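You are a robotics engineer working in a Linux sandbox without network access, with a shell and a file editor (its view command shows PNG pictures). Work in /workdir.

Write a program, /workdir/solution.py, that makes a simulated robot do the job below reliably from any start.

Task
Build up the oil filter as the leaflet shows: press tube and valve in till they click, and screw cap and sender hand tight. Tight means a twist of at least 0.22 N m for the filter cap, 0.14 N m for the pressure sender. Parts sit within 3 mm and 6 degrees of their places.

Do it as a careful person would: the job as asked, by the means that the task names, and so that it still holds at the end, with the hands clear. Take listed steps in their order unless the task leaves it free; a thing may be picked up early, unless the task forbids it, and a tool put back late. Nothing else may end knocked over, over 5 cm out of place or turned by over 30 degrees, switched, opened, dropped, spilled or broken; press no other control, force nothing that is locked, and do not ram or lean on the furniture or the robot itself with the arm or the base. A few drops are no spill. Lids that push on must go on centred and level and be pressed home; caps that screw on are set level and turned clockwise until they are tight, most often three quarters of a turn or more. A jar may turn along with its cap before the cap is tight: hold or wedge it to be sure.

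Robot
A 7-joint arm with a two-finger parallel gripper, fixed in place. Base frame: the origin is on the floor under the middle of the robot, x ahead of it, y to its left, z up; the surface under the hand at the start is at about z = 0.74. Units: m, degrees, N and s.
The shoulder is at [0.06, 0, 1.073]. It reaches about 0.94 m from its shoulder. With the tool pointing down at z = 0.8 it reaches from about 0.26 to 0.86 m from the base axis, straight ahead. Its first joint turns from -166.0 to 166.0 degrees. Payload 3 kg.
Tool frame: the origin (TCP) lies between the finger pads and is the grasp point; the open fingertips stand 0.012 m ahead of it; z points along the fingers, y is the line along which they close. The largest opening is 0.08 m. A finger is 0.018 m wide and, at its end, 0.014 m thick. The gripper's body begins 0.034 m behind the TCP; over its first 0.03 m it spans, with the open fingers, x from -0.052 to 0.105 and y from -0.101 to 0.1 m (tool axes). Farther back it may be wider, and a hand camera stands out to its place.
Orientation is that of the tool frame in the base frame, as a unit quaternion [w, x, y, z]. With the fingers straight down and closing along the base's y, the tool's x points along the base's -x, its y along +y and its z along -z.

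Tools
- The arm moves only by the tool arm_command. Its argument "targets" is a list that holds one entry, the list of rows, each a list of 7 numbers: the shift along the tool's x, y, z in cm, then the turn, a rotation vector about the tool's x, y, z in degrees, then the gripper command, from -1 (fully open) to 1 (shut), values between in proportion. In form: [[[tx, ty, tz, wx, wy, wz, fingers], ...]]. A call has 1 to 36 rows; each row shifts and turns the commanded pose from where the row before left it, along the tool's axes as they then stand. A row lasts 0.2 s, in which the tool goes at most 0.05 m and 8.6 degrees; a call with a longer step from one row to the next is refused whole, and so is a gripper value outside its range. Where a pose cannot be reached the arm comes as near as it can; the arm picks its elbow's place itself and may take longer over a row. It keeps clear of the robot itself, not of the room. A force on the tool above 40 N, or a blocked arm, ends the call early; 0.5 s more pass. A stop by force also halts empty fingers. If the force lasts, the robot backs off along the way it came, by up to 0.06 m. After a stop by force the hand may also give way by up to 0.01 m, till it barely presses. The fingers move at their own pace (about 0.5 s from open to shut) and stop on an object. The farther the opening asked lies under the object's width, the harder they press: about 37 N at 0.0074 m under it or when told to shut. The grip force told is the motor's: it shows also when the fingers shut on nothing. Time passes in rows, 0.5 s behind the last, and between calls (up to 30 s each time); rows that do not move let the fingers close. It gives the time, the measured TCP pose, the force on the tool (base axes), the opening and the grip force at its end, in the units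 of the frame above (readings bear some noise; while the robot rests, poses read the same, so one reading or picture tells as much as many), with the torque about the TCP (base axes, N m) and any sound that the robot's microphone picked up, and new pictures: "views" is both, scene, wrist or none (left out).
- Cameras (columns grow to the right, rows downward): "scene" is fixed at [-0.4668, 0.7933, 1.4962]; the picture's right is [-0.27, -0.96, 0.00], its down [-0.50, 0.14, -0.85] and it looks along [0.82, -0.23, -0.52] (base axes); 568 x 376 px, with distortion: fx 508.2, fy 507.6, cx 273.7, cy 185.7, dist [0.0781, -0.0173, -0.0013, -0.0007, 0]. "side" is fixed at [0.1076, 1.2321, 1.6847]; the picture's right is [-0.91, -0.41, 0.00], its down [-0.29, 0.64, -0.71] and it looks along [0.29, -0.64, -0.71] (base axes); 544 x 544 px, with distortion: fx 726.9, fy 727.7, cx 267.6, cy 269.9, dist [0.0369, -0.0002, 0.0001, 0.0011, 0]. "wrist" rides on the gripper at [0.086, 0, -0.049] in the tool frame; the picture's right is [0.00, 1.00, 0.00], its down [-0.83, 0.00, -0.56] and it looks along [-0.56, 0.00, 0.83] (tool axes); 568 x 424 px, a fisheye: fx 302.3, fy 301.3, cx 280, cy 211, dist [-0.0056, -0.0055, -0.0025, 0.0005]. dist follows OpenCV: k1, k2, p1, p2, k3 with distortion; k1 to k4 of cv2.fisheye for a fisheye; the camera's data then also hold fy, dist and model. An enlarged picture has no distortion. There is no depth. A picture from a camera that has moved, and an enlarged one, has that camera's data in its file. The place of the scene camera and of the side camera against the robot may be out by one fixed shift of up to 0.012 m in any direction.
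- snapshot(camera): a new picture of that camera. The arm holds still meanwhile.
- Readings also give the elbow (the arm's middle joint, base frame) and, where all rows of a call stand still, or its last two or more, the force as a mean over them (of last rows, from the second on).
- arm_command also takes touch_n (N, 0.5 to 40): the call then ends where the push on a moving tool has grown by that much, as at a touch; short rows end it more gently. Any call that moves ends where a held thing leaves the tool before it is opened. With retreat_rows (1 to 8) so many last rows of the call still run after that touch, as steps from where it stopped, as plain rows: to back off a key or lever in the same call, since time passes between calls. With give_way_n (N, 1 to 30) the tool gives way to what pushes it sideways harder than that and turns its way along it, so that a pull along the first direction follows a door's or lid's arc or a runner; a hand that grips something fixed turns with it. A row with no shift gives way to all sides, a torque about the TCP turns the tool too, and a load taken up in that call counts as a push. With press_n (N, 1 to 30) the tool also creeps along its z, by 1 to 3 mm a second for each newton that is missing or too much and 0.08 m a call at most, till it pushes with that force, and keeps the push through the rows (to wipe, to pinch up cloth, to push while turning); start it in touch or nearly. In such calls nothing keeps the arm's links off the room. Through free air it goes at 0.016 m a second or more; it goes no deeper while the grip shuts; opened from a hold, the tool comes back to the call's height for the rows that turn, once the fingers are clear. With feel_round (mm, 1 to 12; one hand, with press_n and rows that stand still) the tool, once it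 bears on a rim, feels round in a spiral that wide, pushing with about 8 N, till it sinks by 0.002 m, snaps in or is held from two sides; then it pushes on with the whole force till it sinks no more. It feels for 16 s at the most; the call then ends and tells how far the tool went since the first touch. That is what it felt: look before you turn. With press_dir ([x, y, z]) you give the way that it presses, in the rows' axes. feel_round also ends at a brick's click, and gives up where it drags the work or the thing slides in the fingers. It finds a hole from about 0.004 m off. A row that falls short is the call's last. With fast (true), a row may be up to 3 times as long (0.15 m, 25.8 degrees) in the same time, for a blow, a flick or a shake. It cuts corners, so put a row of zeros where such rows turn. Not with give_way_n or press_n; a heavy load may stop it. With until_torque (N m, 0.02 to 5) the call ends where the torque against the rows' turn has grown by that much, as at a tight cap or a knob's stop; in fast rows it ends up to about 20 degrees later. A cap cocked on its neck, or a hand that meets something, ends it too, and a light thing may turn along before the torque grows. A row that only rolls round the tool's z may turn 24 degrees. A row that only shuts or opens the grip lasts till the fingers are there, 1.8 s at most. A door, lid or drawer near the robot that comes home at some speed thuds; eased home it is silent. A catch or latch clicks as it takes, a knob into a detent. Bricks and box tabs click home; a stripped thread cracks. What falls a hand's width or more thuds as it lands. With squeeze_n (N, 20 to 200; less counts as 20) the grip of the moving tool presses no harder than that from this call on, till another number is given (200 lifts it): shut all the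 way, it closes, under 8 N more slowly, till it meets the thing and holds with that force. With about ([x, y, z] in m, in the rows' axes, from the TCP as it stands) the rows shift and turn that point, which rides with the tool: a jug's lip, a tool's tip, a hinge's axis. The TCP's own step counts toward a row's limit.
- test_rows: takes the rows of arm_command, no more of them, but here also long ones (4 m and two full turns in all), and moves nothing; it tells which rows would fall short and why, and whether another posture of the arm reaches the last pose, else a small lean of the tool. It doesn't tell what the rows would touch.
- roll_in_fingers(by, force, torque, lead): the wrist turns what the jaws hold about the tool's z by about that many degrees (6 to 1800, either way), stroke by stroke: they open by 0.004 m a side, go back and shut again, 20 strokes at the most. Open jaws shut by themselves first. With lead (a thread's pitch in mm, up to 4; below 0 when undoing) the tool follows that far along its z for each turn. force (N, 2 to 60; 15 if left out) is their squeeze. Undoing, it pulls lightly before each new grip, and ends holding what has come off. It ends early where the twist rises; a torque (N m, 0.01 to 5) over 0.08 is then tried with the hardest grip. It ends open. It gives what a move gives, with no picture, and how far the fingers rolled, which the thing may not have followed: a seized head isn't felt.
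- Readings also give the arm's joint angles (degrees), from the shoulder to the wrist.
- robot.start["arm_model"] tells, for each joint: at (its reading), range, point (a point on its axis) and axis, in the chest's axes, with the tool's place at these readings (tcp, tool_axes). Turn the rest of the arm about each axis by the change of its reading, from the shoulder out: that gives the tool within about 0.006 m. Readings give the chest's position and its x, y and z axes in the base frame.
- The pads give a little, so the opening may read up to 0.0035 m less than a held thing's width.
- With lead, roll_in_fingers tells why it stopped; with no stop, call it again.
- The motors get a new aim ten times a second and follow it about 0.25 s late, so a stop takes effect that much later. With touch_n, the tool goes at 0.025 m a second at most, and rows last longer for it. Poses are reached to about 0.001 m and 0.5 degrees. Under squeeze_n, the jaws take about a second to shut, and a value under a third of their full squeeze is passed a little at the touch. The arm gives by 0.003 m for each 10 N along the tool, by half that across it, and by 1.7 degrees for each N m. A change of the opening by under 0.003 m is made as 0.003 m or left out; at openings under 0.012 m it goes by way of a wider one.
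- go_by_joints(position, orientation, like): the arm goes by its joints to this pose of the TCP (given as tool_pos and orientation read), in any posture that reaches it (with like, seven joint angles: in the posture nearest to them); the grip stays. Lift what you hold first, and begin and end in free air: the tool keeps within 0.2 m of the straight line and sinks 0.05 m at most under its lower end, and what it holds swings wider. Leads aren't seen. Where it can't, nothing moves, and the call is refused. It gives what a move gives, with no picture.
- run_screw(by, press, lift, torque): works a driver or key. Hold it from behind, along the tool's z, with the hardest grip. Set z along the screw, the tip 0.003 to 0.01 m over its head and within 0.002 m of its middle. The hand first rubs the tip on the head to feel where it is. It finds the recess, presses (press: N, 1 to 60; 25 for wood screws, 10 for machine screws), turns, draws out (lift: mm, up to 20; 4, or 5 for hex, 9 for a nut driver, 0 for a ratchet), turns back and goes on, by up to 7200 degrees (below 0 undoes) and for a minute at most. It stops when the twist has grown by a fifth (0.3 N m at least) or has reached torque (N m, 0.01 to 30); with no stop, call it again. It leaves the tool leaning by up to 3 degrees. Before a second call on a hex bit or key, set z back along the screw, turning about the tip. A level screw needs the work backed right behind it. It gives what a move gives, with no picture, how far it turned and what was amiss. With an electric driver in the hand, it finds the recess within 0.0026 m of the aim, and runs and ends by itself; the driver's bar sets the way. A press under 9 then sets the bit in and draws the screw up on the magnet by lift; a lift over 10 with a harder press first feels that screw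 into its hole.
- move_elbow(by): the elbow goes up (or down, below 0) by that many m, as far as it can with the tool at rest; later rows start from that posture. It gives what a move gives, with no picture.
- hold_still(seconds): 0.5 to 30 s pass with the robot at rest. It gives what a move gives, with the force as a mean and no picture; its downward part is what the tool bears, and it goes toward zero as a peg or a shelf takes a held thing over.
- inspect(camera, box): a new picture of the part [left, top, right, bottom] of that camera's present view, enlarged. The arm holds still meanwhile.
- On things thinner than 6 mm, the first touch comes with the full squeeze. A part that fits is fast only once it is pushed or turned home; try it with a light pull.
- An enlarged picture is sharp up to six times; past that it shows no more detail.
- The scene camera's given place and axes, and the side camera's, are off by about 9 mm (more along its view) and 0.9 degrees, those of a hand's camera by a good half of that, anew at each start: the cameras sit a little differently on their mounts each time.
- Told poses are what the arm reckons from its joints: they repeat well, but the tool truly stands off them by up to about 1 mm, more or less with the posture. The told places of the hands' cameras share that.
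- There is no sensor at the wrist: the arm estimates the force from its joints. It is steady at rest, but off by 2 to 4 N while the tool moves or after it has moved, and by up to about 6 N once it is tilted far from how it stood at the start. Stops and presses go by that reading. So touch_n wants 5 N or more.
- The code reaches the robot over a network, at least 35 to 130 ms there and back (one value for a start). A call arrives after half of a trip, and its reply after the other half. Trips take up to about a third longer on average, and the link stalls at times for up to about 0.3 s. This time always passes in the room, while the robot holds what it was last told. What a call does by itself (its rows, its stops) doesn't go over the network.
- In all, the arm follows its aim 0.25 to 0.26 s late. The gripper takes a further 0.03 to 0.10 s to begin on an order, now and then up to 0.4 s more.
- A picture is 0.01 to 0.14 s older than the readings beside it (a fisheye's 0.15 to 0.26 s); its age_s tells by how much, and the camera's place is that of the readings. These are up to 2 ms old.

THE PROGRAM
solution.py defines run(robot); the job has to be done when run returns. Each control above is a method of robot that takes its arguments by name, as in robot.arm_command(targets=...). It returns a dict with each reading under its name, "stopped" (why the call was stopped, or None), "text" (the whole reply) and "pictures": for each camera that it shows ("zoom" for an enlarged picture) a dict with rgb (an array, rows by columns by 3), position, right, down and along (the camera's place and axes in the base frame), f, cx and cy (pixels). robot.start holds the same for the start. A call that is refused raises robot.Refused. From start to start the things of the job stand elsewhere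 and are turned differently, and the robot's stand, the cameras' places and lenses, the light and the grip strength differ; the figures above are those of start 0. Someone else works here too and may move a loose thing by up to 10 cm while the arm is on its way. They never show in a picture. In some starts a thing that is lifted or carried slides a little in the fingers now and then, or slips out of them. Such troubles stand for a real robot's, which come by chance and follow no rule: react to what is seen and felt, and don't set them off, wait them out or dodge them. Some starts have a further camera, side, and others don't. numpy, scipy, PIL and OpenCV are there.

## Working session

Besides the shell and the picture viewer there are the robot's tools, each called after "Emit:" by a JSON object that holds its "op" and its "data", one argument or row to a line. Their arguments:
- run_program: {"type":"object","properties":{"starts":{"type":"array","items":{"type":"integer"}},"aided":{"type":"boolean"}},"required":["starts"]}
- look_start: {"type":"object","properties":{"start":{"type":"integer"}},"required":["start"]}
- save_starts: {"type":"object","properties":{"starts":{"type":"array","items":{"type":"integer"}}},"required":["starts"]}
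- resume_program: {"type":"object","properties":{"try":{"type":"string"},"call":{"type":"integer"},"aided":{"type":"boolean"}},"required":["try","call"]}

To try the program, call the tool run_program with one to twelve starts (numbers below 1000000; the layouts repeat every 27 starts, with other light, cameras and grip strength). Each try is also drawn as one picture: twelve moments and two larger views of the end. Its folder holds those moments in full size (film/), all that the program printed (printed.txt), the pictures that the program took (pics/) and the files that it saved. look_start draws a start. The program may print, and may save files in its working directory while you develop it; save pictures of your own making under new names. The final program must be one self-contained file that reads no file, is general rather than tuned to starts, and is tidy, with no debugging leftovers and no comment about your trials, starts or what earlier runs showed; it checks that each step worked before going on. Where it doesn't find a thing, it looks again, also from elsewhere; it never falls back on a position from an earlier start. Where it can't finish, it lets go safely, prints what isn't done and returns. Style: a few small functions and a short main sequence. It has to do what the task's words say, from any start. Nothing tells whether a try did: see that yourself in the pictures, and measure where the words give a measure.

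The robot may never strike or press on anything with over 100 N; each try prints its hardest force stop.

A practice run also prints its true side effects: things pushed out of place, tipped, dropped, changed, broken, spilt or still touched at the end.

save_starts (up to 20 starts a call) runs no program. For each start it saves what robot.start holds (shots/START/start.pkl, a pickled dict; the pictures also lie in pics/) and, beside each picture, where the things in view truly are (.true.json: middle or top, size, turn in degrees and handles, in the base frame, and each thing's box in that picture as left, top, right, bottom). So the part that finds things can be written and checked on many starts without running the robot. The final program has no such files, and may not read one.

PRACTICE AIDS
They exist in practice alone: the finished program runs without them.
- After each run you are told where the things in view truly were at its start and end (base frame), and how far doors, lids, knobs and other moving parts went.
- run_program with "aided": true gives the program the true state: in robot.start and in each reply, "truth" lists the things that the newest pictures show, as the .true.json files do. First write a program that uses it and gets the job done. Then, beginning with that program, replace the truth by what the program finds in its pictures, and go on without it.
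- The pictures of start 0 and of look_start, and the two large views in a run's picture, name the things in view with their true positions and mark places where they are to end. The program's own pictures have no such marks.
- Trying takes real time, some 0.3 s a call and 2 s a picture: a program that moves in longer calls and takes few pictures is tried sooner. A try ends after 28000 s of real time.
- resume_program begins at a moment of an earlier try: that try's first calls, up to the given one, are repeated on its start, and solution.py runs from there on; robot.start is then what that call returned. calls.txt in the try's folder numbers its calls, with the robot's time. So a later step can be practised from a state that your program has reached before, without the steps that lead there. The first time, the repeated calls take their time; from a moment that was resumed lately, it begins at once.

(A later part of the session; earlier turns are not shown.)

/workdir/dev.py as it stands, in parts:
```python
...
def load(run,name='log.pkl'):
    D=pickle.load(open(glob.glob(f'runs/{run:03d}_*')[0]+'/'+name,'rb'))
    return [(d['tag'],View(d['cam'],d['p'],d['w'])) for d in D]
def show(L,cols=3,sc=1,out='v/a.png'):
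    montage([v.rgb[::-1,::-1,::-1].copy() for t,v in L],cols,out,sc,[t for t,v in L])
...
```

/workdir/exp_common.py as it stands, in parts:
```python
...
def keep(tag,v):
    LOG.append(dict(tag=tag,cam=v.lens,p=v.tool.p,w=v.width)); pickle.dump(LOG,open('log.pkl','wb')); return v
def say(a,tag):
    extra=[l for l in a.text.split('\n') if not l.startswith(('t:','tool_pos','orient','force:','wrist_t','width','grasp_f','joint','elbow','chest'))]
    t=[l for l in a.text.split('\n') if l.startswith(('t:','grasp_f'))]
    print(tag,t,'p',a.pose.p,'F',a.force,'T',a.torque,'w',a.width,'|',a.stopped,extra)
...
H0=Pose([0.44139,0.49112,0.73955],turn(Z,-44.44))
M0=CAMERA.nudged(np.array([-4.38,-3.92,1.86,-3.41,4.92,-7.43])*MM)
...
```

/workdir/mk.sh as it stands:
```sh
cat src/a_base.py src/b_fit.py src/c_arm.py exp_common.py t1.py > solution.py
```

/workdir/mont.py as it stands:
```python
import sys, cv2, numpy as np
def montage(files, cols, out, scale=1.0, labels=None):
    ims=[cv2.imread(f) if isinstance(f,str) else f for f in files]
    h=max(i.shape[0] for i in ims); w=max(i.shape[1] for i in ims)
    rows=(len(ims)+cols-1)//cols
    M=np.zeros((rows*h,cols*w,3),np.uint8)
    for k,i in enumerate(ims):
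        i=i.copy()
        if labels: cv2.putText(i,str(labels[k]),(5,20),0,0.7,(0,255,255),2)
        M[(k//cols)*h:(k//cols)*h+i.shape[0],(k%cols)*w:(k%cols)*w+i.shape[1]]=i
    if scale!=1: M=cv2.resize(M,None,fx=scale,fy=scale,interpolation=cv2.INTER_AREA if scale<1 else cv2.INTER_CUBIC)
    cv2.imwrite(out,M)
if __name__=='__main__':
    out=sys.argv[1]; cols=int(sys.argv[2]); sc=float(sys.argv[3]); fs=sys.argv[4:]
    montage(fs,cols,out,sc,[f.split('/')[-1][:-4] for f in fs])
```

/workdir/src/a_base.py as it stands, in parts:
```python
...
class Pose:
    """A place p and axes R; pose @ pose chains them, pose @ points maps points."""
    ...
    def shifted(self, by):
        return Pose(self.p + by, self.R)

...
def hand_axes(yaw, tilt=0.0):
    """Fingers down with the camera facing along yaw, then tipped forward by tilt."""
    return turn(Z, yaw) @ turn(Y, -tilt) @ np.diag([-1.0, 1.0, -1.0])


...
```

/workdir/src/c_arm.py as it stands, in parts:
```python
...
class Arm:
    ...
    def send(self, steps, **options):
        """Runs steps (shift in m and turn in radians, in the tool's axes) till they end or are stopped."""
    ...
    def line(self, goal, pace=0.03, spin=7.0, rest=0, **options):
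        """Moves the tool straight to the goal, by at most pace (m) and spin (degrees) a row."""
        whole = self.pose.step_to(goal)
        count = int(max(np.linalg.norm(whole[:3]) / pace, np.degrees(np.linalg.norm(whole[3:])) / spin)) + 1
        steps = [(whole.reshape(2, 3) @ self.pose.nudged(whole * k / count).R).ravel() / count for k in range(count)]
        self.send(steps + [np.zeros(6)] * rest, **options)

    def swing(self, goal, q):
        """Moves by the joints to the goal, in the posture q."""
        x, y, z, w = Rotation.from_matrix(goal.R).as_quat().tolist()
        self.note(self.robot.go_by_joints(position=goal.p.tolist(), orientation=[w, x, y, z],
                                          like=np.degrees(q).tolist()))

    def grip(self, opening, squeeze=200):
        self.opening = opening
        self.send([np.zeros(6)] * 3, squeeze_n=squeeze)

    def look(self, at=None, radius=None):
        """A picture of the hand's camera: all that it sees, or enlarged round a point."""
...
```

View /workdir/v/a.png

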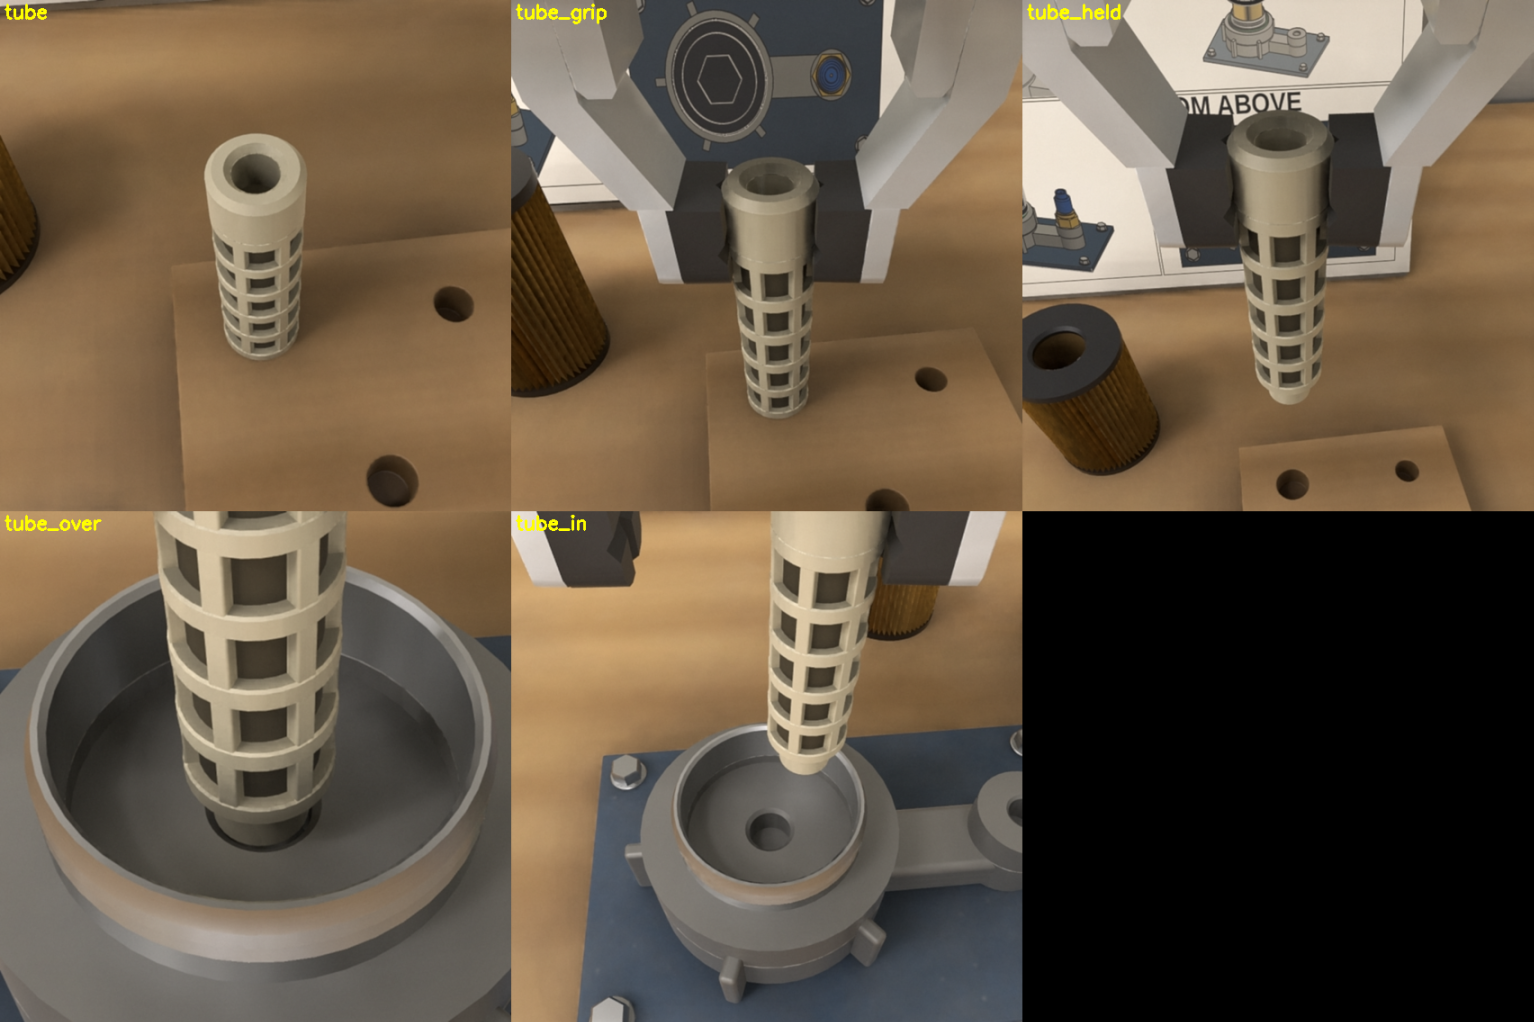

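```bash
cd /workdir; cat >> exp_common.py <<'E'
KIN0={'arm_model':{'at': [77.58, -14.65, 2.47, 129.91, 0.71, 64.74, 79.66], 'range': [[-164.0, 164.0], [-99.0, 99.0], [-164.0, 164.0], [6.0, 174.0], [-164.0, 164.0], [-33.0, 179.0], [-209.0, 119.0]], 'point': [[0.06, 0.0, 0.0], [0.06, 0.0, 0.0], [0.0428, -0.078, 0.3057], [0.0565, 0.0006, 0.3266], [0.1241, 0.377, 0.2372], [0.1241, 0.377, 0.2372], [0.1398, 0.4636, 0.1302]], 'axis': [[0.0, 0.0, 1.0], [-0.9766, 0.215, 0.0], [-0.0544, -0.247, 0.9675], [-0.9847, 0.1742, -0.0109], [0.1621, 0.8896, -0.427], [-0.9838, 0.1794, 0.0004], [-0.0004, -0.0003, -1.0]], 'tcp': [0.1398, 0.4636, 0.0302], 'tool_axes': [[-1.0, -0.0001, 0.0004], [-0.0001, 1.0, -0.0003], [-0.0004, -0.0003, -1.0]]},'chest position':[-0.0002, 0.0001, 1.0729]}
def resumed(robot,opening):
    print('start keys',list(robot.start), list(robot.start.get('pictures',{})))
    if 'arm_model' not in robot.start: robot.start['arm_model']=KIN0['arm_model']
    if 'wrist' not in robot.start.get('pictures',{}):
        r=robot.snapshot(camera='wrist'); robot.start.setdefault('pictures',{})['wrist']=r['pictures']['wrist']
    a=Arm(robot); a.mount=M0; a.opening=opening; return a
E
cat > t1.py <<'E'
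def run(robot):
    a=resumed(robot,0); say(a,'start')
    a.line(a.pose.shifted(0.008*Z),0.002); say(a,'up8')
    for k in range(8):
        if a.force[2]<2: break
        a.line(a.pose.shifted(0.002*Z),0.002); say(a,'up2')
    keep('unloaded',a.look(a.pose.p,0.025))
    a.grip(0.022); say(a,'open'); keep('open',a.look(a.pose.p,0.025))
    a.grip(0.04); say(a,'open'); keep('open',a.look(a.pose.p,0.025))
    a.line(a.pose.shifted(0.06*Z)); say(a,'up'); keep('tube_in',a.look(H0.p+0.07*Z,0.06))
E
sh mk.sh
```

```text
(no output)
```

Emit:
{"op": "resume_program", "data": {
  "try": "007_start0",
  "call": 53,
  "aided": true
}}

```text
start 0: the program ran to its end; ended at 89 s after 13 calls; force stops 0; side effects: filter tube is still touched; picture: runs/008_start0/film.png
truly, at the start (base frame, m): filter element middle [0.585, 0.54, 0.771], turned 90.0 degrees; sealing ring middle [0.565, 0.363, 0.766], turned -43.0 degrees; centre tube middle [0.615, 0.452, 0.783], turned -43.0 degrees; bypass valve middle [0.365, 0.392, 0.751], turned -59.0 degrees; filter cap middle [0.366, 0.674, 0.773], turned -95.0 degrees; pressure sender middle [0.635, 0.239, 0.751], turned -2.0 degrees; slim relay middle [0.159, 0.716, 0.763], turned -45.0 degrees; cube relay middle [0.122, 0.753, 0.763], turned -45.0 degrees; cube relay middle [0.199, 0.756, 0.763], turned -45.0 degrees
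truly, at the end (base frame, m): filter element middle [0.585, 0.54, 0.771], turned 90.0 degrees; sealing ring middle [0.565, 0.363, 0.766], turned -43.0 degrees; centre tube middle [0.448, 0.483, 0.864], turned -42.0 degrees; bypass valve middle [0.365, 0.392, 0.751], turned -59.0 degrees; filter cap middle [0.366, 0.674, 0.773], turned -95.0 degrees; pressure sender middle [0.635, 0.239, 0.751], turned -2.0 degrees; parts board middle [0.592, 0.392, 0.752], turned -43.0 degrees; leaflet middle [0.685, 0.706, 0.873], turned -45.0 degrees; cube relay middle [0.199, 0.756, 0.763], turned -45.0 degrees; slim relay middle [0.159, 0.716, 0.763], turned -45.0 degrees; fuse puller middle [0.238, 0.795, 0.765], turned -45.0 degrees; relay carrier middle [0.18, 0.774, 0.748], turned -45.0 degrees; slim relay middle [0.162, 0.793, 0.763], turned -45.0 degrees; cube relay middle [0.122, 0.753, 0.763], turned -45.0 degrees; cube relay middle [0.202, 0.832, 0.763], turned -45.0 degrees
start keys ['stopped', 'text', 't', 'tool_pos', 'orientation', 'force', 'mean force', 'wrist_torque', 'width', 'grasp_force', 'joint angles', 'elbow', "joints allow a turn about the tool's z of", 'chest position', 'chest axes', 'truth', 'pictures', 'arm_model'] []
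start ['t: 74.6', 'grasp_force: 37.1'] p [0.4424 0.4921 0.8331] F [-2.7 -8.  30.8] T [-0.28  0.31 -0.06] w 0.017 | None ['mean force: [-2.69, -8.12, 30.85]']
up8 ['t: 76.3', 'grasp_force: 37.2'] p [0.4424 0.492  0.8331] F [ 1.3 -2.4 14.8] T [-0.07  0.19 -0.06] w 0.017 | None []
up2 ['t: 77.2', 'grasp_force: 37.2'] p [0.4424 0.492  0.8332] F [ 2.3 -0.8 10.8] T [-0.05  0.17 -0.08] w 0.017 | None []
up2 ['t: 78.2', 'grasp_force: 37.0'] p [0.4424 0.492  0.8332] F [3.2 0.6 6.9] T [-0.01  0.13 -0.11] w 0.017 | None []
up2 ['t: 79.1', 'grasp_force: 36.8'] p [0.4424 0.492  0.8332] F [4.2 2.  2.8] T [ 0.02  0.1  -0.09] w 0.017 | None []
up2 ['t: 80.1', 'grasp_force: 37.3'] p [0.4424 0.4919 0.8332] F [ 5.4  3.4 -1.2] T [ 0.08  0.05 -0.07] w 0.017 | None []
open ['t: 86.5', 'grasp_force: 0.0'] p [0.4422 0.4919 0.8332] F [-0.1 -0.9  0.2] T [ 0.09  0.08 -0.1 ] w 0.0173 | None ['mean force: [0.47, -0.45, 0.45]']
open ['t: 87.9', 'grasp_force: 0.1'] p [0.4354 0.4991 0.833 ] F [-7.5 13.7 -2.5] T [-0.24  0.17 -0.02] w 0.0378 | None ['mean force: [-5.59, 10.26, -1.78]']
up ['t: 89.2', 'grasp_force: 0.0'] p [0.4411 0.4912 0.894 ] F [ 2.   0.8 -0.6] T [-0.22  0.16 -0.11] w 0.0402 | None ['heard: pop']
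```

```bash
cd /workdir; python3 -c "
exec(open('dev.py').read())
L=load(8); show(L[:3],3,0.9,'v/b.png')"
cat > t1.py <<'E'
def run(robot):
    a=resumed(robot,0.08); say(a,'start')
    R=hand_axes(40)
    T=np.array([0.615,0.452,0.82])
    a.grip(0.04)
    for depth,sq in ((0.022,20),(0.022,200),(0.016,200),(0.002,20),(0.008,20),(0.002,200),(0.008,200)):
        a.line(Pose(T-depth*Z,R),0.01); 
        a.grip(0,sq); say(a,'grip %g %g'%(depth,sq)); keep('grip',a.look(a.pose.p,0.025))
        a.line(a.pose.shifted(0.003*Z),0.002);a.line(a.pose.shifted(-0.003*Z),0.002); say(a,'  moved')
        a.grip(0.026); say(a,'  open'); keep('open',a.look(a.pose.p,0.025))
        a.grip(0.04); say(a,'  open')
E
sh mk.sh
```

```text
(no output)
```

View /workdir/v/b.png

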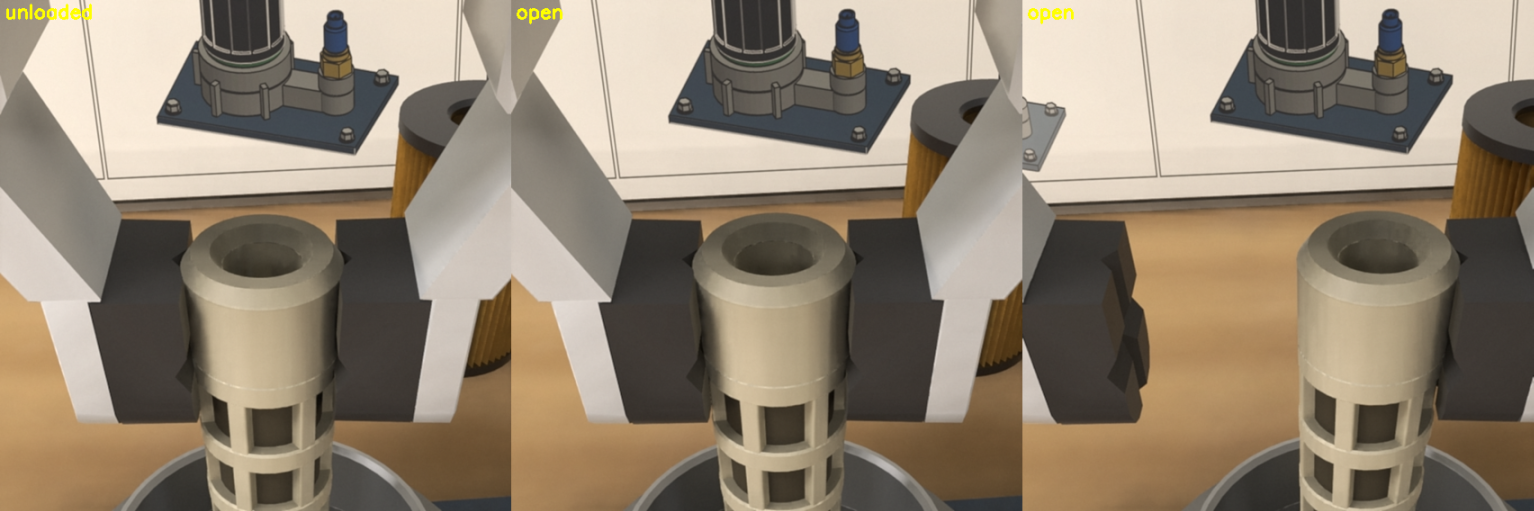

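Emit:
{"op": "resume_program", "data": {
  "try": "007_start0",
  "call": 36,
  "aided": true
}}

```text
start 0: the program ran to its end; ended at 107 s after 58 calls; force stops 0; side effects: none; picture: runs/009_start0/film.png
truly, at the start (base frame, m): filter element middle [0.585, 0.54, 0.771], turned 90.0 degrees; sealing ring middle [0.565, 0.363, 0.766], turned -43.0 degrees; centre tube middle [0.615, 0.452, 0.783], turned -43.0 degrees; bypass valve middle [0.365, 0.392, 0.751], turned -59.0 degrees; filter cap middle [0.366, 0.674, 0.773], turned -95.0 degrees; pressure sender middle [0.635, 0.239, 0.751], turned -2.0 degrees; slim relay middle [0.159, 0.716, 0.763], turned -45.0 degrees; cube relay middle [0.122, 0.753, 0.763], turned -45.0 degrees; cube relay middle [0.199, 0.756, 0.763], turned -45.0 degrees
truly, at the end (base frame, m): filter element middle [0.585, 0.54, 0.771], turned 90.0 degrees; sealing ring middle [0.565, 0.363, 0.766], turned -43.0 degrees; centre tube middle [0.615, 0.452, 0.783], turned -38.0 degrees; bypass valve middle [0.365, 0.392, 0.751], turned -59.0 degrees; filter cap middle [0.366, 0.674, 0.773], turned -95.0 degrees; pressure sender middle [0.635, 0.239, 0.751], turned -2.0 degrees; parts board middle [0.592, 0.392, 0.752], turned -43.0 degrees; leaflet middle [0.685, 0.706, 0.873], turned -45.0 degrees
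 [0.615  0.4515 0.8043] F [ 0.7  1.2 -0.2] T [-0.15  0.02 -0.13] w 0.0397 | None ['mean force: [0.69, 1.27, -0.25]']
grip 0.002 20 ['t: 80.6', 'grasp_force: 18.5'] p [0.6152 0.4519 0.8176] F [ 1.5  1.4 -0.2] T [-0.23  0.12 -0.09] w 0.0173 | None ['mean force: [1.52, 1.36, -0.22]']
  moved ['t: 82.6', 'grasp_force: 18.4'] p [0.6151 0.452  0.8178] F [1.3 1.  0.5] T [-0.18  0.16 -0.14] w 0.0173 | None []
  open ['t: 83.9', 'grasp_force: 0.1'] p [0.6151 0.452  0.8178] F [1.3 1.2 0.2] T [-0.2   0.16 -0.14] w 0.0265 | None ['mean force: [1.31, 1.11, 0.18]']
  open ['t: 85.3', 'grasp_force: 0.1'] p [0.6151 0.452  0.8178] F [1.3 1.1 0.1] T [-0.18  0.16 -0.14] w 0.0405 | None ['mean force: [1.3, 1.12, 0.13]']
grip 0.008 20 ['t: 88.2', 'grasp_force: 18.7'] p [0.6154 0.4521 0.8117] F [1.2 0.4 0.5] T [-0.15  0.16 -0.18] w 0.0178 | None ['mean force: [1.21, 0.51, 0.57]']
  moved ['t: 90.2', 'grasp_force: 18.4'] p [0.6153 0.4522 0.8118] F [1.7 0.8 0.4] T [-0.29  0.2  -0.06] w 0.0178 | None []
  open ['t: 91.6', 'grasp_force: 0.0'] p [0.6153 0.4522 0.8118] F [1.7 0.7 0.3] T [-0.28  0.22 -0.06] w 0.0257 | None ['mean force: [1.64, 0.77, 0.28]']
  open ['t: 93.0', 'grasp_force: 0.0'] p [0.6153 0.4522 0.8118] F [1.7 0.8 0.3] T [-0.3   0.22 -0.06] w 0.0397 | None ['mean force: [1.66, 0.75, 0.26]']
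grip 0.002 200 ['t: 95.1', 'grasp_force: 37.1'] p [0.6154 0.4521 0.8185] F [ 2.1  0.1 -0.4] T [-0.21  0.12 -0.16] w 0.017 | None ['mean force: [2.09, 0.13, -0.52]']
  moved ['t: 97.1', 'grasp_force: 36.4'] p [0.6153 0.4523 0.8183] F [ 2.3 -0.1  0.3] T [-0.24  0.14  0.  ] w 0.017 | None []
  open ['t: 98.4', 'grasp_force: 0.1'] p [0.6153 0.4523 0.8184] F [ 2.3 -0.1 -0.1] T [-0.23  0.17 -0.02] w 0.0259 | None ['mean force: [2.31, -0.07, 0.29]']
  open ['t: 99.8', 'grasp_force: 0.0'] p [0.6153 0.4523 0.8183] F [ 2.3  0.  -0.1] T [-0.24  0.18 -0.01] w 0.04 | None ['mean force: [2.33, -0.07, -0.1]']
grip 0.008 200 ['t: 102.0', 'grasp_force: 36.8'] p [0.6152 0.452  0.8116] F [2.6 0.2 0.8] T [-0.16  0.26 -0.19] w 0.0175 | None ['mean force: [2.57, 0.33, 0.75]']
  moved ['t: 103.9', 'grasp_force: 37.2'] p [0.6151 0.452  0.8116] F [ 1.  -0.6  2.5] T [-0.2   0.14 -0.26] w 0.0175 | None []
  open ['t: 105.3', 'grasp_force: 0.0'] p [0.6147 0.4516 0.8115] F [1.7 0.  1. ] T [-0.16  0.12 -0.18] w 0.0257 | None ['mean force: [1.68, -0.01, 0.92]']
  open ['t: 106.7', 'grasp_force: 0.1'] p [0.6147 0.4517 0.8115] F [1.6 0.1 0.9] T [-0.16  0.11 -0.19] w 0.0397 | None ['mean force: [1.7, 0.06, 0.91]']
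```

```bash
cd /workdir; python3 - <<'E'
import re
s=open('src/c_arm.py').read()
s=s.replace('''    def swing(''','''    def shift(self, by, pace=0.03, **options):
        self.line(self.pose.shifted(by), pace, **options)

    def swing(''')
open('src/c_arm.py','w').write(s)
E
cat >> exp_common.py <<'E'
def truth(a,name):
    r=a.robot.snapshot(camera='side')
    for t in r['truth']:
        if t['name']==name: print('   TRUTH',t); return t
def press(a,top,R):
    a.grip(0); a.line(Pose(top+0.017*Z,R),0.01); say(a,'above')
    a.shift(-0.012*Z,0.002,touch_n=7); say(a,'touch')
    for n in (12,16,19,22,24,26,28,30):
        a.send([np.zeros(6)]*5,press_n=n); say(a,'press %d'%n)
        if 'heard' in a.text: break
    a.shift(0.04*Z,0.005); say(a,'up')
E
cat > t1.py <<'E'
def run(robot):
    a=resumed(robot,0.0); say(a,'start')
    R=hand_axes(40)
    a.shift(0.003*Z,0.002); say(a,'unload')
    a.grip(0.04); say(a,'open')
    a.shift(0.03*Z,0.01); say(a,'up'); keep('tube_set',a.look(H0.p+0.07*Z,0.06)); truth(a,'centre tube')
    press(a,H0.p+0.101*Z,R); a.grip(0.07); keep('tube_in',a.look(H0.p+0.07*Z,0.06)); truth(a,'centre tube')
    E=np.array([0.585,0.54,0.802])
    a.line(Pose(E+0.08*Z,R)); a.line(Pose(E-0.006*Z,R),0.015); say(a,'at el')
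    a.grip(0,20); say(a,'grip'); 
    a.shift(0.12*Z,0.015); say(a,'lift'); keep('el_held',a.look(a.pose.p-0.025*Z,0.05))
    a.line(Pose(H0.p+(0.100+0.056+0.006)*Z,R)); say(a,'over'); keep('el_over',a.look(a.pose.p-0.045*Z,0.06))
    a.shift(-0.08*Z,0.004,touch_n=7); say(a,'touch')
    a.shift(0.003*Z,0.002); say(a,'unload')
    a.grip(0.06); say(a,'open')
    a.shift(0.06*Z,0.01); say(a,'up'); keep('el_in',a.look(H0.p+0.07*Z,0.06)); truth(a,'filter element')
    Vv=np.array([0.365,0.392,0.7615])
    a.line(Pose(Vv+0.12*Z,R)); a.grip(0.04); a.line(Pose(Vv+0.001*Z,R),0.015); say(a,'at valve'); keep('valve_at',a.look(a.pose.p,0.03))
    a.grip(0,20); say(a,'grip'); 
    a.shift(0.12*Z,0.015); say(a,'lift'); keep('valve_held',a.look(a.pose.p-0.01*Z,0.03))
    a.line(Pose(H0.p+(0.098+0.022+0.006)*Z,R)); say(a,'over'); keep('valve_over',a.look(a.pose.p-0.02*Z,0.03))
    a.shift(-0.025*Z,0.002,touch_n=7); say(a,'touch')
    a.send([np.zeros(6)]*5,press_n=6); say(a,'press')
    a.shift(0.003*Z,0.002); say(a,'unload')
    a.grip(0.04); say(a,'open')
    a.shift(0.03*Z,0.01); say(a,'up'); keep('valve_set',a.look(H0.p+0.1*Z,0.04)); truth(a,'bypass valve')
    press(a,H0.p+0.114*Z,R); a.grip(0.07); keep('valve_in',a.look(H0.p+0.1*Z,0.04)); truth(a,'bypass valve')
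E
sh mk.sh
```

```text
(no output)
```

Emit:
{"op": "resume_program", "data": {
  "try": "007_start0",
  "call": 47,
  "aided": true
}}

```text
start 0: the program ran to its end; ended at 145 s after 62 calls; force stops 2, the hardest at 54 N; side effects: filter tube is still touched; picture: runs/010_start0/film.png
truly, at the start (base frame, m): filter element middle [0.585, 0.54, 0.771], turned 90.0 degrees; sealing ring middle [0.565, 0.363, 0.766], turned -43.0 degrees; centre tube middle [0.615, 0.452, 0.783], turned -43.0 degrees; bypass valve middle [0.365, 0.392, 0.751], turned -59.0 degrees; filter cap middle [0.366, 0.674, 0.773], turned -95.0 degrees; pressure sender middle [0.635, 0.239, 0.751], turned -2.0 degrees; slim relay middle [0.159, 0.716, 0.763], turned -45.0 degrees; cube relay middle [0.122, 0.753, 0.763], turned -45.0 degrees; cube relay middle [0.199, 0.756, 0.763], turned -45.0 degrees
truly, at the end (base frame, m): filter element middle [0.585, 0.541, 0.771], turned 90.0 degrees; sealing ring middle [0.565, 0.363, 0.766], turned -43.0 degrees; centre tube middle [0.458, 0.472, 0.831], turned -42.0 degrees; bypass valve middle [0.34, 0.417, 0.75], turned 35.0 degrees; filter cap middle [0.366, 0.674, 0.773], turned -95.0 degrees; pressure sender middle [0.635, 0.239, 0.751], turned -2.0 degrees; parts board middle [0.592, 0.392, 0.752], turned -43.0 degrees; leaflet middle [0.685, 0.706, 0.873], turned -45.0 degrees; cube relay middle [0.199, 0.756, 0.763], turned -45.0 degrees; slim relay middle [0.159, 0.716, 0.763], turned -45.0 degrees; fuse puller middle [0.238, 0.795, 0.765], turned -45.0 degrees; relay carrier middle [0.18, 0.774, 0.748], turned -45.0 degrees; slim relay middle [0.162, 0.793, 0.763], turned -45.0 degrees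; cube relay middle [0.122, 0.753, 0.763], turned -45.0 degrees; cube relay middle [0.202, 0.832, 0.763], turned -45.0 degrees
 [0.4413 0.4915 0.8407] F [ 4.4 -2.4  2.3] T [ 0.01  0.03 -0.01] w 0.0175 | None ['stops so far: 2, the hardest at 54 N']
open ['t: 126.1', 'grasp_force: 0.1'] p [0.4405 0.4916 0.8406] F [ 2.1 -0.8  0.3] T [ 0.09  0.15 -0.08] w 0.0397 | None ['mean force: [2.71, -1.22, 1.47]', 'stops so far: 2, the hardest at 54 N']
up ['t: 127.5', 'grasp_force: 0.1'] p [0.4409 0.4912 0.8703] F [ 2.  -0.9 -0.9] T [ 0.    0.16 -0.16] w 0.0397 | None ['stops so far: 2, the hardest at 54 N']
   TRUTH {'name': 'bypass valve', 'centre': [0.34, 0.417, 0.75], 'size': [0.022, 0.022, 0.022], 'yaw': 35.0, 'tilt': 50, 'foot_top_z': [0.731, 0.768]}
above ['t: 129.7', 'grasp_force: 37.0'] p [0.441  0.4912 0.8704] F [ 2.  -0.9 -0.9] T [ 0.01  0.15 -0.16] w 0.0178 | None ['stops so far: 2, the hardest at 54 N']
touch ['t: 131.7', 'grasp_force: 37.3'] p [0.4408 0.4914 0.859 ] F [ 2.5 -0.7  0.1] T [0.02 0.29 0.02] w 0.0178 | None ['stops so far: 2, the hardest at 54 N']
press 12 ['t: 133.2', 'grasp_force: 37.0'] p [0.4413 0.4911 0.8362] F [ 4.9 -1.   1.2] T [-0.02  0.22 -0.01] w 0.0178 | None ['mean force: [3.59, -0.95, 1.2]', 'stops so far: 2, the hardest at 54 N']
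press 16 ['t: 134.8', 'grasp_force: 36.9'] p [0.4422 0.4918 0.8341] F [ 2.4 -3.2 16.3] T [-0.28  0.22 -0.04] w 0.0178 | None ['mean force: [2.24, -2.94, 12.84]', 'stops so far: 2, the hardest at 54 N']
press 19 ['t: 136.3', 'grasp_force: 37.4'] p [0.4424 0.492  0.8341] F [ 2.1 -3.9 18.3] T [-0.31  0.22 -0.04] w 0.0178 | None ['mean force: [2.05, -3.87, 18.31]', 'stops so far: 2, the hardest at 54 N']
press 22 ['t: 137.9', 'grasp_force: 36.9'] p [0.4426 0.4922 0.8341] F [ 1.5 -4.8 22. ] T [-0.34  0.28 -0.04] w 0.0178 | None ['mean force: [1.45, -4.88, 21.61]', 'stops so far: 2, the hardest at 54 N']
press 24 ['t: 139.4', 'grasp_force: 36.6'] p [0.4427 0.4926 0.8339] F [ 1.1 -5.3 23.8] T [-0.37  0.29 -0.03] w 0.0178 | None ['mean force: [1.13, -5.4, 23.59]', 'stops so far: 2, the hardest at 54 N']
press 26 ['t: 141.0', 'grasp_force: 37.0'] p [0.4423 0.4921 0.8333] F [-0.2 -7.5 27.1] T [-0.21  0.16  0.03] w 0.0178 | None ['mean force: [0.87, -5.01, 25.77]', 'heard: snap', 'stops so far: 2, the hardest at 54 N']
up ['t: 143.3', 'grasp_force: 36.8'] p [0.4412 0.4908 0.8598] F [ 2.4 -0.1 -0.3] T [ 0.05  0.27 -0.17] w 0.0175 | None ['heard: pop', 'stops so far: 2, the hardest at 54 N']
   TRUTH {'name': 'bypass valve', 'centre': [0.34, 0.417, 0.75], 'size': [0.022, 0.022, 0.022], 'yaw': 35.0, 'tilt': 50, 'foot_top_z': [0.731, 0.768]}
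```

```bash
cd /workdir; cat runs/010_start0/printed.txt | sed "s/'grasp_force: /g/; s/the commanded pose.*//; s/'size.*'yaw/yaw/" | cut -c1-230;  python3 -c "
exec(open('dev.py').read())
L=load(10); show(L,5,0.6)"
```

```text
start keys ['stopped', 'text', 't', 'tool_pos', 'orientation', 'force', 'mean force', 'wrist_torque', 'width', 'grasp_force', 'joint angles', 'elbow', "joints allow a turn about the tool's z of", 'chest position', 'chest axes', 't
start ['t: 65.7', g37.1'] p [0.4417 0.4918 0.8343] F [ 0.6 -1.8  5.7] T [-0.06 -0.02 -0.1 ] w 0.017 | None ['mean force: [1.58, -0.77, 3.17]']
unload ['t: 66.8', g37.2'] p [0.4416 0.4916 0.8351] F [ 0.9 -0.6  0.7] T [-0.02 -0.07 -0.1 ] w 0.017 | None []
open ['t: 68.5', g0.0'] p [0.4409 0.4926 0.8357] F [ 1.1  2.6 -0.2] T [ 0.21 -0.07  0.  ] w 0.0397 | None ['mean force: [1.1, 1.29, 0.51]']
up ['t: 69.9', g0.0'] p [0.441  0.4914 0.8656] F [-1.1 -0.9  0.3] T [ 0.14 -0.14 -0.13] w 0.0402 | None []
   TRUTH {'name': 'centre tube', 'centre': [0.448, 0.483, 0.836], yaw': -43.0, 'tilt': 2, 'foot_top_z': [0.798, 0.873]}
above ['t: 72.1', g36.4'] p [0.4412 0.4916 0.8575] F [-0.9 -0.4  1.9] T [ 0.05 -0.18  0.01] w 0.0175 | None []
touch ['t: 74.1', g36.9'] p [0.441  0.4911 0.8458] F [-1.6  0.5  0.7] T [-0.02 -0.27 -0.1 ] w 0.0175 | None []
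press 12 ['t: 75.6', g36.2'] p [0.4421 0.4912 0.8342] F [-0.2 -2.2  9. ] T [-0.27 -0.38 -0.09] w 0.0175 | None ['mean force: [-0.3, -0.96, 4.53]']
press 16 ['t: 77.2', g37.5'] p [0.4424 0.4916 0.8341] F [-1.  -2.6 14.2] T [-0.33 -0.33 -0.08] w 0.0175 | None ['mean force: [-1.28, -3.49, 14.74]']
press 19 ['t: 78.7', g37.1'] p [0.4425 0.4917 0.8341] F [-1.8 -3.4 18.3] T [-0.39 -0.28 -0.07] w 0.0175 | None ['mean force: [-1.84, -3.41, 18.44]']
press 22 ['t: 80.3', g37.2'] p [0.4424 0.4919 0.8339] F [-2.5 -4.4 22.1] T [-0.44 -0.23 -0.06] w 0.0175 | None ['mean force: [-2.51, -4.31, 21.61]']
press 24 ['t: 81.8', g37.0'] p [0.4426 0.492  0.8339] F [-3.2 -5.1 24. ] T [-0.48 -0.2  -0.06] w 0.0175 | None ['mean force: [-3.06, -5.05, 23.89]']
press 26 ['t: 83.4', g37.1'] p [0.4428 0.4921 0.8338] F [-3.4 -5.5 25.8] T [-0.52 -0.15 -0.06] w 0.0175 | None ['mean force: [-3.46, -5.61, 25.62]']
press 28 ['t: 84.9', g37.3'] p [0.4424 0.492  0.833 ] F [-3.3 -7.3 28.3] T [-0.59 -0.19 -0.12] w 0.0175 | None ['mean force: [-3.27, -7.16, 27.66]', 'heard: snap']
up ['t: 87.3', g37.2'] p [0.4411 0.4916 0.8594] F [2.3 0.  0.5] T [-0.15  0.24 -0.06] w 0.0175 | None ['heard: pop']
   TRUTH {'name': 'centre tube', 'centre': [0.457, 0.472, 0.831], yaw': -43.0, 'tilt': 2, 'foot_top_z': [0.794, 0.868]}
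at el ['t: 91.7', g0.0'] p [0.5851 0.5398 0.8687] F [2.1 0.  0.6] T [-0.16  0.17 -0.09] w 0.0705 | stopped in row 3: the force on the tool passed its limit at 40 N (the readings are from after the stop); 
grip ['t: 95.0', g18.3'] p [0.5847 0.5395 0.8688] F [ 1.8 -0.2 -0.1] T [-0.05  0.21 -0.17] w 0.0175 | None ['mean force: [1.96, -0.22, 0.11]', 'stops so far: 1, the hardest at 40 N']
lift ['t: 97.4', g17.8'] p [0.5846 0.5393 0.9885] F [ 2.  -0.2 -0.1] T [-0.03  0.11 -0.16] w 0.0175 | None ['stops so far: 1, the hardest at 40 N']
over ['t: 99.2', g18.5'] p [0.441  0.4913 0.9017] F [ 1.6  0.6 -1. ] T [-0.11  0.11 -0.08] w 0.0175 | None ['stops so far: 1, the hardest at 40 N']
touch ['t: 103.4', g18.4'] p [0.4422 0.4917 0.841 ] F [ 2.  -0.7  1.4] T [-0.18  0.1  -0.07] w 0.0175 | stopped in row 18: the force on the tool changed by as much as was asked; 
unload ['t: 104.5', g18.4'] p [0.4413 0.4919 0.8441] F [ 1.5 -0.1  0. ] T [-0.14  0.2  -0.11] w 0.0175 | None ['stops so far: 1, the hardest at 40 N']
open ['t: 105.8', g0.0'] p [0.4411 0.492  0.8442] F [1.4 1.  0.2] T [-0.12  0.3  -0.09] w 0.0599 | None ['mean force: [1.42, 0.65, -0.08]', 'stops so far: 1, the hardest at 40 N']
up ['t: 107.6', g0.0'] p [0.4417 0.4926 0.904 ] F [ 1.1  0.6 -0.3] T [-0.14  0.02 -0.14] w 0.0602 | None ['stops so far: 1, the hardest at 40 N']
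   TRUTH {'name': 'filter element', 'centre': [0.585, 0.541, 0.771], yaw': 90.0, 'tilt': 0, 'foot_top_z': [0.74, 0.802]}
at valve ['t: 112.6', g0.1'] p [0.3686 0.3945 0.8065] F [2.1 0.2 2.4] T [-0.16  0.27 -0.15] w 0.0402 | stopped in row 8: the force on the tool passed its limit at 54 N (the readings are from after the stop); 
grip ['t: 114.8', g18.4'] p [0.3683 0.3949 0.8069] F [2.7 1.  5. ] T [-0.02  0.29 -0.08] w 0.0175 | None ['mean force: [2.9, 0.36, 5.27]', 'stops so far: 2, the hardest at 54 N']
lift ['t: 117.2', g18.5'] p [0.3683 0.3943 0.9265] F [ 1.9  0.7 -0.1] T [-0.22  0.2  -0.14] w 0.0175 | None ['stops so far: 2, the hardest at 54 N']
over ['t: 118.8', g18.6'] p [0.4405 0.4915 0.8649] F [ 2.6 -0.7  0.9] T [0.02 0.31 0.  ] w 0.0175 | None ['stops so far: 2, the hardest at 54 N']
touch ['t: 122.3', g18.9'] p [0.4417 0.4913 0.8408] F [ 3.2 -2.2  1.6] T [ 0.04  0.02 -0.01] w 0.0175 | None ['stops so far: 2, the hardest at 54 N']
press ['t: 123.8', g18.2'] p [0.4416 0.4914 0.8407] F [ 3.9 -3.3  5.4] T [-0.01  0.02 -0.02] w 0.0175 | None ['mean force: [3.74, -3.07, 4.94]', 'stops so far: 2, the hardest at 54 N']
unload ['t: 124.8', g17.9'] p [0.4413 0.4915 0.8407] F [ 4.4 -2.4  2.3] T [ 0.01  0.03 -0.01] w 0.0175 | None ['stops so far: 2, the hardest at 54 N']
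open ['t: 126.1', g0.1'] p [0.4405 0.4916 0.8406] F [ 2.1 -0.8  0.3] T [ 0.09  0.15 -0.08] w 0.0397 | None ['mean force: [2.71, -1.22, 1.47]', 'stops so far: 2, the hardest at 54 N']
up ['t: 127.5', g0.1'] p [0.4409 0.4912 0.8703] F [ 2.  -0.9 -0.9] T [ 0.    0.16 -0.16] w 0.0397 | None ['stops so far: 2, the hardest at 54 N']
   TRUTH {'name': 'bypass valve', 'centre': [0.34, 0.417, 0.75], yaw': 35.0, 'tilt': 50, 'foot_top_z': [0.731, 0.768]}
above ['t: 129.7', g37.0'] p [0.441  0.4912 0.8704] F [ 2.  -0.9 -0.9] T [ 0.01  0.15 -0.16] w 0.0178 | None ['stops so far: 2, the hardest at 54 N']
touch ['t: 131.7', g37.3'] p [0.4408 0.4914 0.859 ] F [ 2.5 -0.7  0.1] T [0.02 0.29 0.02] w 0.0178 | None ['stops so far: 2, the hardest at 54 N']
press 12 ['t: 133.2', g37.0'] p [0.4413 0.4911 0.8362] F [ 4.9 -1.   1.2] T [-0.02  0.22 -0.01] w 0.0178 | None ['mean force: [3.59, -0.95, 1.2]', 'stops so far: 2, the hardest at 54 N']
press 16 ['t: 134.8', g36.9'] p [0.4422 0.4918 0.8341] F [ 2.4 -3.2 16.3] T [-0.28  0.22 -0.04] w 0.0178 | None ['mean force: [2.24, -2.94, 12.84]', 'stops so far: 2, the hardest at 54 N']
press 19 ['t: 136.3', g37.4'] p [0.4424 0.492  0.8341] F [ 2.1 -3.9 18.3] T [-0.31  0.22 -0.04] w 0.0178 | None ['mean force: [2.05, -3.87, 18.31]', 'stops so far: 2, the hardest at 54 N']
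press 22 ['t: 137.9', g36.9'] p [0.4426 0.4922 0.8341] F [ 1.5 -4.8 22. ] T [-0.34  0.28 -0.04] w 0.0178 | None ['mean force: [1.45, -4.88, 21.61]', 'stops so far: 2, the hardest at 54 N']
press 24 ['t: 139.4', g36.6'] p [0.4427 0.4926 0.8339] F [ 1.1 -5.3 23.8] T [-0.37  0.29 -0.03] w 0.0178 | None ['mean force: [1.13, -5.4, 23.59]', 'stops so far: 2, the hardest at 54 N']
press 26 ['t: 141.0', g37.0'] p [0.4423 0.4921 0.8333] F [-0.2 -7.5 27.1] T [-0.21  0.16  0.03] w 0.0178 | None ['mean force: [0.87, -5.01, 25.77]', 'heard: snap', 'stops so far: 2, the hardest at 54 N']
up ['t: 143.3', g36.8'] p [0.4412 0.4908 0.8598] F [ 2.4 -0.1 -0.3] T [ 0.05  0.27 -0.17] w 0.0175 | None ['heard: pop', 'stops so far: 2, the hardest at 54 N']
   TRUTH {'name': 'bypass valve', 'centre': [0.34, 0.417, 0.75], yaw': 35.0, 'tilt': 50, 'foot_top_z': [0.731, 0.768]}
```

View /workdir/v/a.png

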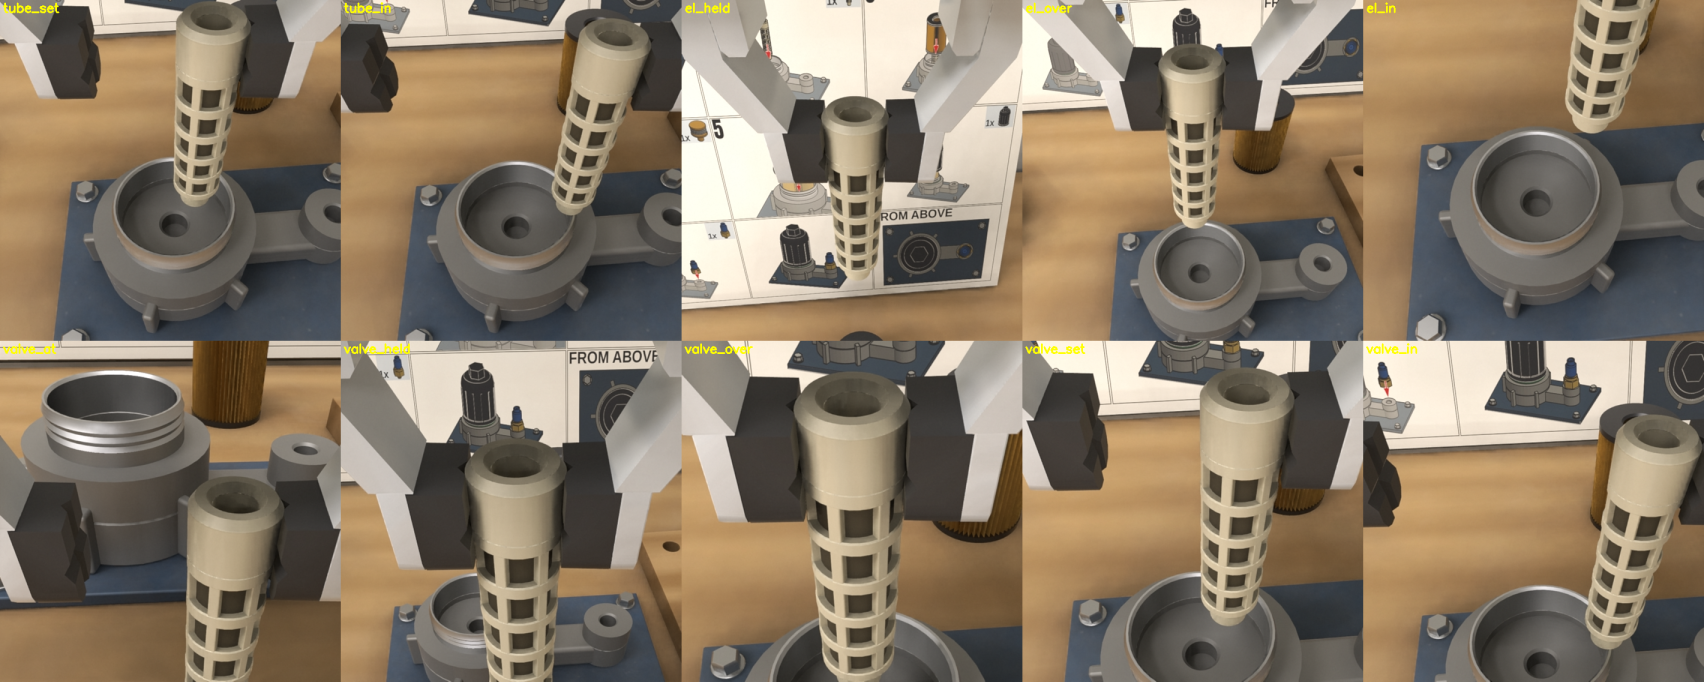

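```bash
cd /workdir; cat > exp_fmt.py <<'E'
def say(a,tag):
    extra=[l.replace('mean force','mf')[:70] for l in a.text.split('\n') if not l.startswith(('t:','tool_pos','orient','force:','wrist_t','width','grasp_f','joint','elbow','chest','stopped','stops so','mean'))]
    g=[l.split(' ')[1] for l in a.text.split('\n') if l.startswith(('t:','grasp_f'))]
    print(tag,'t/g',*g,'p',a.pose.p,'F',a.force,'T',a.torque,'w',a.width,'|',(a.stopped or '')[:70],*extra)
E
cat exp_fmt.py >> exp_common.py
cat > t1.py <<'E'
def run(robot):
    a=resumed(robot,0.0); say(a,'start')
    a.grip(0.026); say(a,'open'); a.grip(0.04); say(a,'open'); truth(a,'centre tube')
E
sh mk.sh; cut -c1-120 runs/009_start0/printed.txt | grep grip;  cut -c1-200 runs/009_start0/printed.txt | grep grip | sed 's/.* w /w /'
```

```text
grip 0.022 20 ['t: 59.1', 'grasp_force: 18.5'] p [0.615  0.4521 0.7977] F [1.6 0.5 0.2] T [-0.19  0.09 -0.11] w 0.0178 |
grip 0.022 200 ['t: 65.9', 'grasp_force: 37.0'] p [0.6148 0.4522 0.7982] F [ 1.4  1.  -0.6] T [-0.12  0.   -0.15] w 0.01
grip 0.016 200 ['t: 72.8', 'grasp_force: 36.7'] p [0.6149 0.4513 0.8042] F [ 1.3  0.7 -1.2] T [-0.14  0.04 -0.22] w 0.01
grip 0.002 20 ['t: 80.6', 'grasp_force: 18.5'] p [0.6152 0.4519 0.8176] F [ 1.5  1.4 -0.2] T [-0.23  0.12 -0.09] w 0.017
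grip 0.008 20 ['t: 88.2', 'grasp_force: 18.7'] p [0.6154 0.4521 0.8117] F [1.2 0.4 0.5] T [-0.15  0.16 -0.18] w 0.0178 |
grip 0.002 200 ['t: 95.1', 'grasp_force: 37.1'] p [0.6154 0.4521 0.8185] F [ 2.1  0.1 -0.4] T [-0.21  0.12 -0.16] w 0.01
grip 0.008 200 ['t: 102.0', 'grasp_force: 36.8'] p [0.6152 0.452  0.8116] F [2.6 0.2 0.8] T [-0.16  0.26 -0.19] w 0.0175
w 0.0178 | None ['mean force: [1.62, 0.53, 0.09]']
w 0.0178 | None ['mean force: [1.33, 1.02, -0.55]']
w 0.0178 | None ['mean force: [1.32, 0.71, -1.14]']
w 0.0173 | None ['mean force: [1.52, 1.36, -0.22]']
w 0.0178 | None ['mean force: [1.21, 0.51, 0.57]']
w 0.017 | None ['mean force: [2.09, 0.13, -0.52]']
w 0.0175 | None ['mean force: [2.57, 0.33, 0.75]']
```

Emit:
{"op": "resume_program", "data": {
  "try": "007_start0",
  "call": 39,
  "aided": true
}}

```text
start 0: the program ran to its end; ended at 61 s after 4 calls; force stops 0; side effects: filter tube is still touched; picture: runs/011_start0/film.png
truly, at the start (base frame, m): filter element middle [0.585, 0.54, 0.771], turned 90.0 degrees; sealing ring middle [0.565, 0.363, 0.766], turned -43.0 degrees; centre tube middle [0.615, 0.452, 0.783], turned -43.0 degrees; bypass valve middle [0.365, 0.392, 0.751], turned -59.0 degrees; filter cap middle [0.366, 0.674, 0.773], turned -95.0 degrees; pressure sender middle [0.635, 0.239, 0.751], turned -2.0 degrees; slim relay middle [0.159, 0.716, 0.763], turned -45.0 degrees; cube relay middle [0.122, 0.753, 0.763], turned -45.0 degrees; cube relay middle [0.199, 0.756, 0.763], turned -45.0 degrees
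truly, at the end (base frame, m): filter element middle [0.585, 0.54, 0.771], turned 90.0 degrees; sealing ring middle [0.566, 0.36, 0.766], turned -46.0 degrees; centre tube middle [0.621, 0.444, 0.783], turned -43.0 degrees; bypass valve middle [0.365, 0.392, 0.751], turned -59.0 degrees; filter cap middle [0.366, 0.674, 0.773], turned -95.0 degrees; pressure sender middle [0.635, 0.239, 0.751], turned -2.0 degrees; parts board middle [0.595, 0.388, 0.752], turned -46.0 degrees; leaflet middle [0.685, 0.706, 0.873], turned -45.0 degrees
start keys ['stopped', 'text', 't', 'tool_pos', 'orientation', 'force', 'mean force', 'wrist_torque', 'width', 'grasp_force', 'joint angles', 'elbow', "joints allow a turn about the tool's z of", 'chest position', 'chest axes', 'truth', 'pictures', 'arm_model'] []
start t/g 57.4 37.1 p [0.6152 0.452  0.813 ] F [1.6 0.3 0.8] T [-0.06  0.22  0.02] w 0.017 | 
open t/g 59.5 0.0 p [0.6151 0.4521 0.813 ] F [1.4 0.3 1.8] T [-0.11  0.25  0.02] w 0.0259 | 
open t/g 60.8 0.0 p [0.615  0.4521 0.813 ] F [ 1.3  0.8 -0.7] T [-0.06  0.26  0.02] w 0.04 | 
   TRUTH {'name': 'centre tube', 'centre': [0.621, 0.444, 0.783], 'size': [0.018, 0.018, 0.074], 'yaw': -43.0, 'tilt': 3, 'foot_top_z': [0.746, 0.821]}
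```

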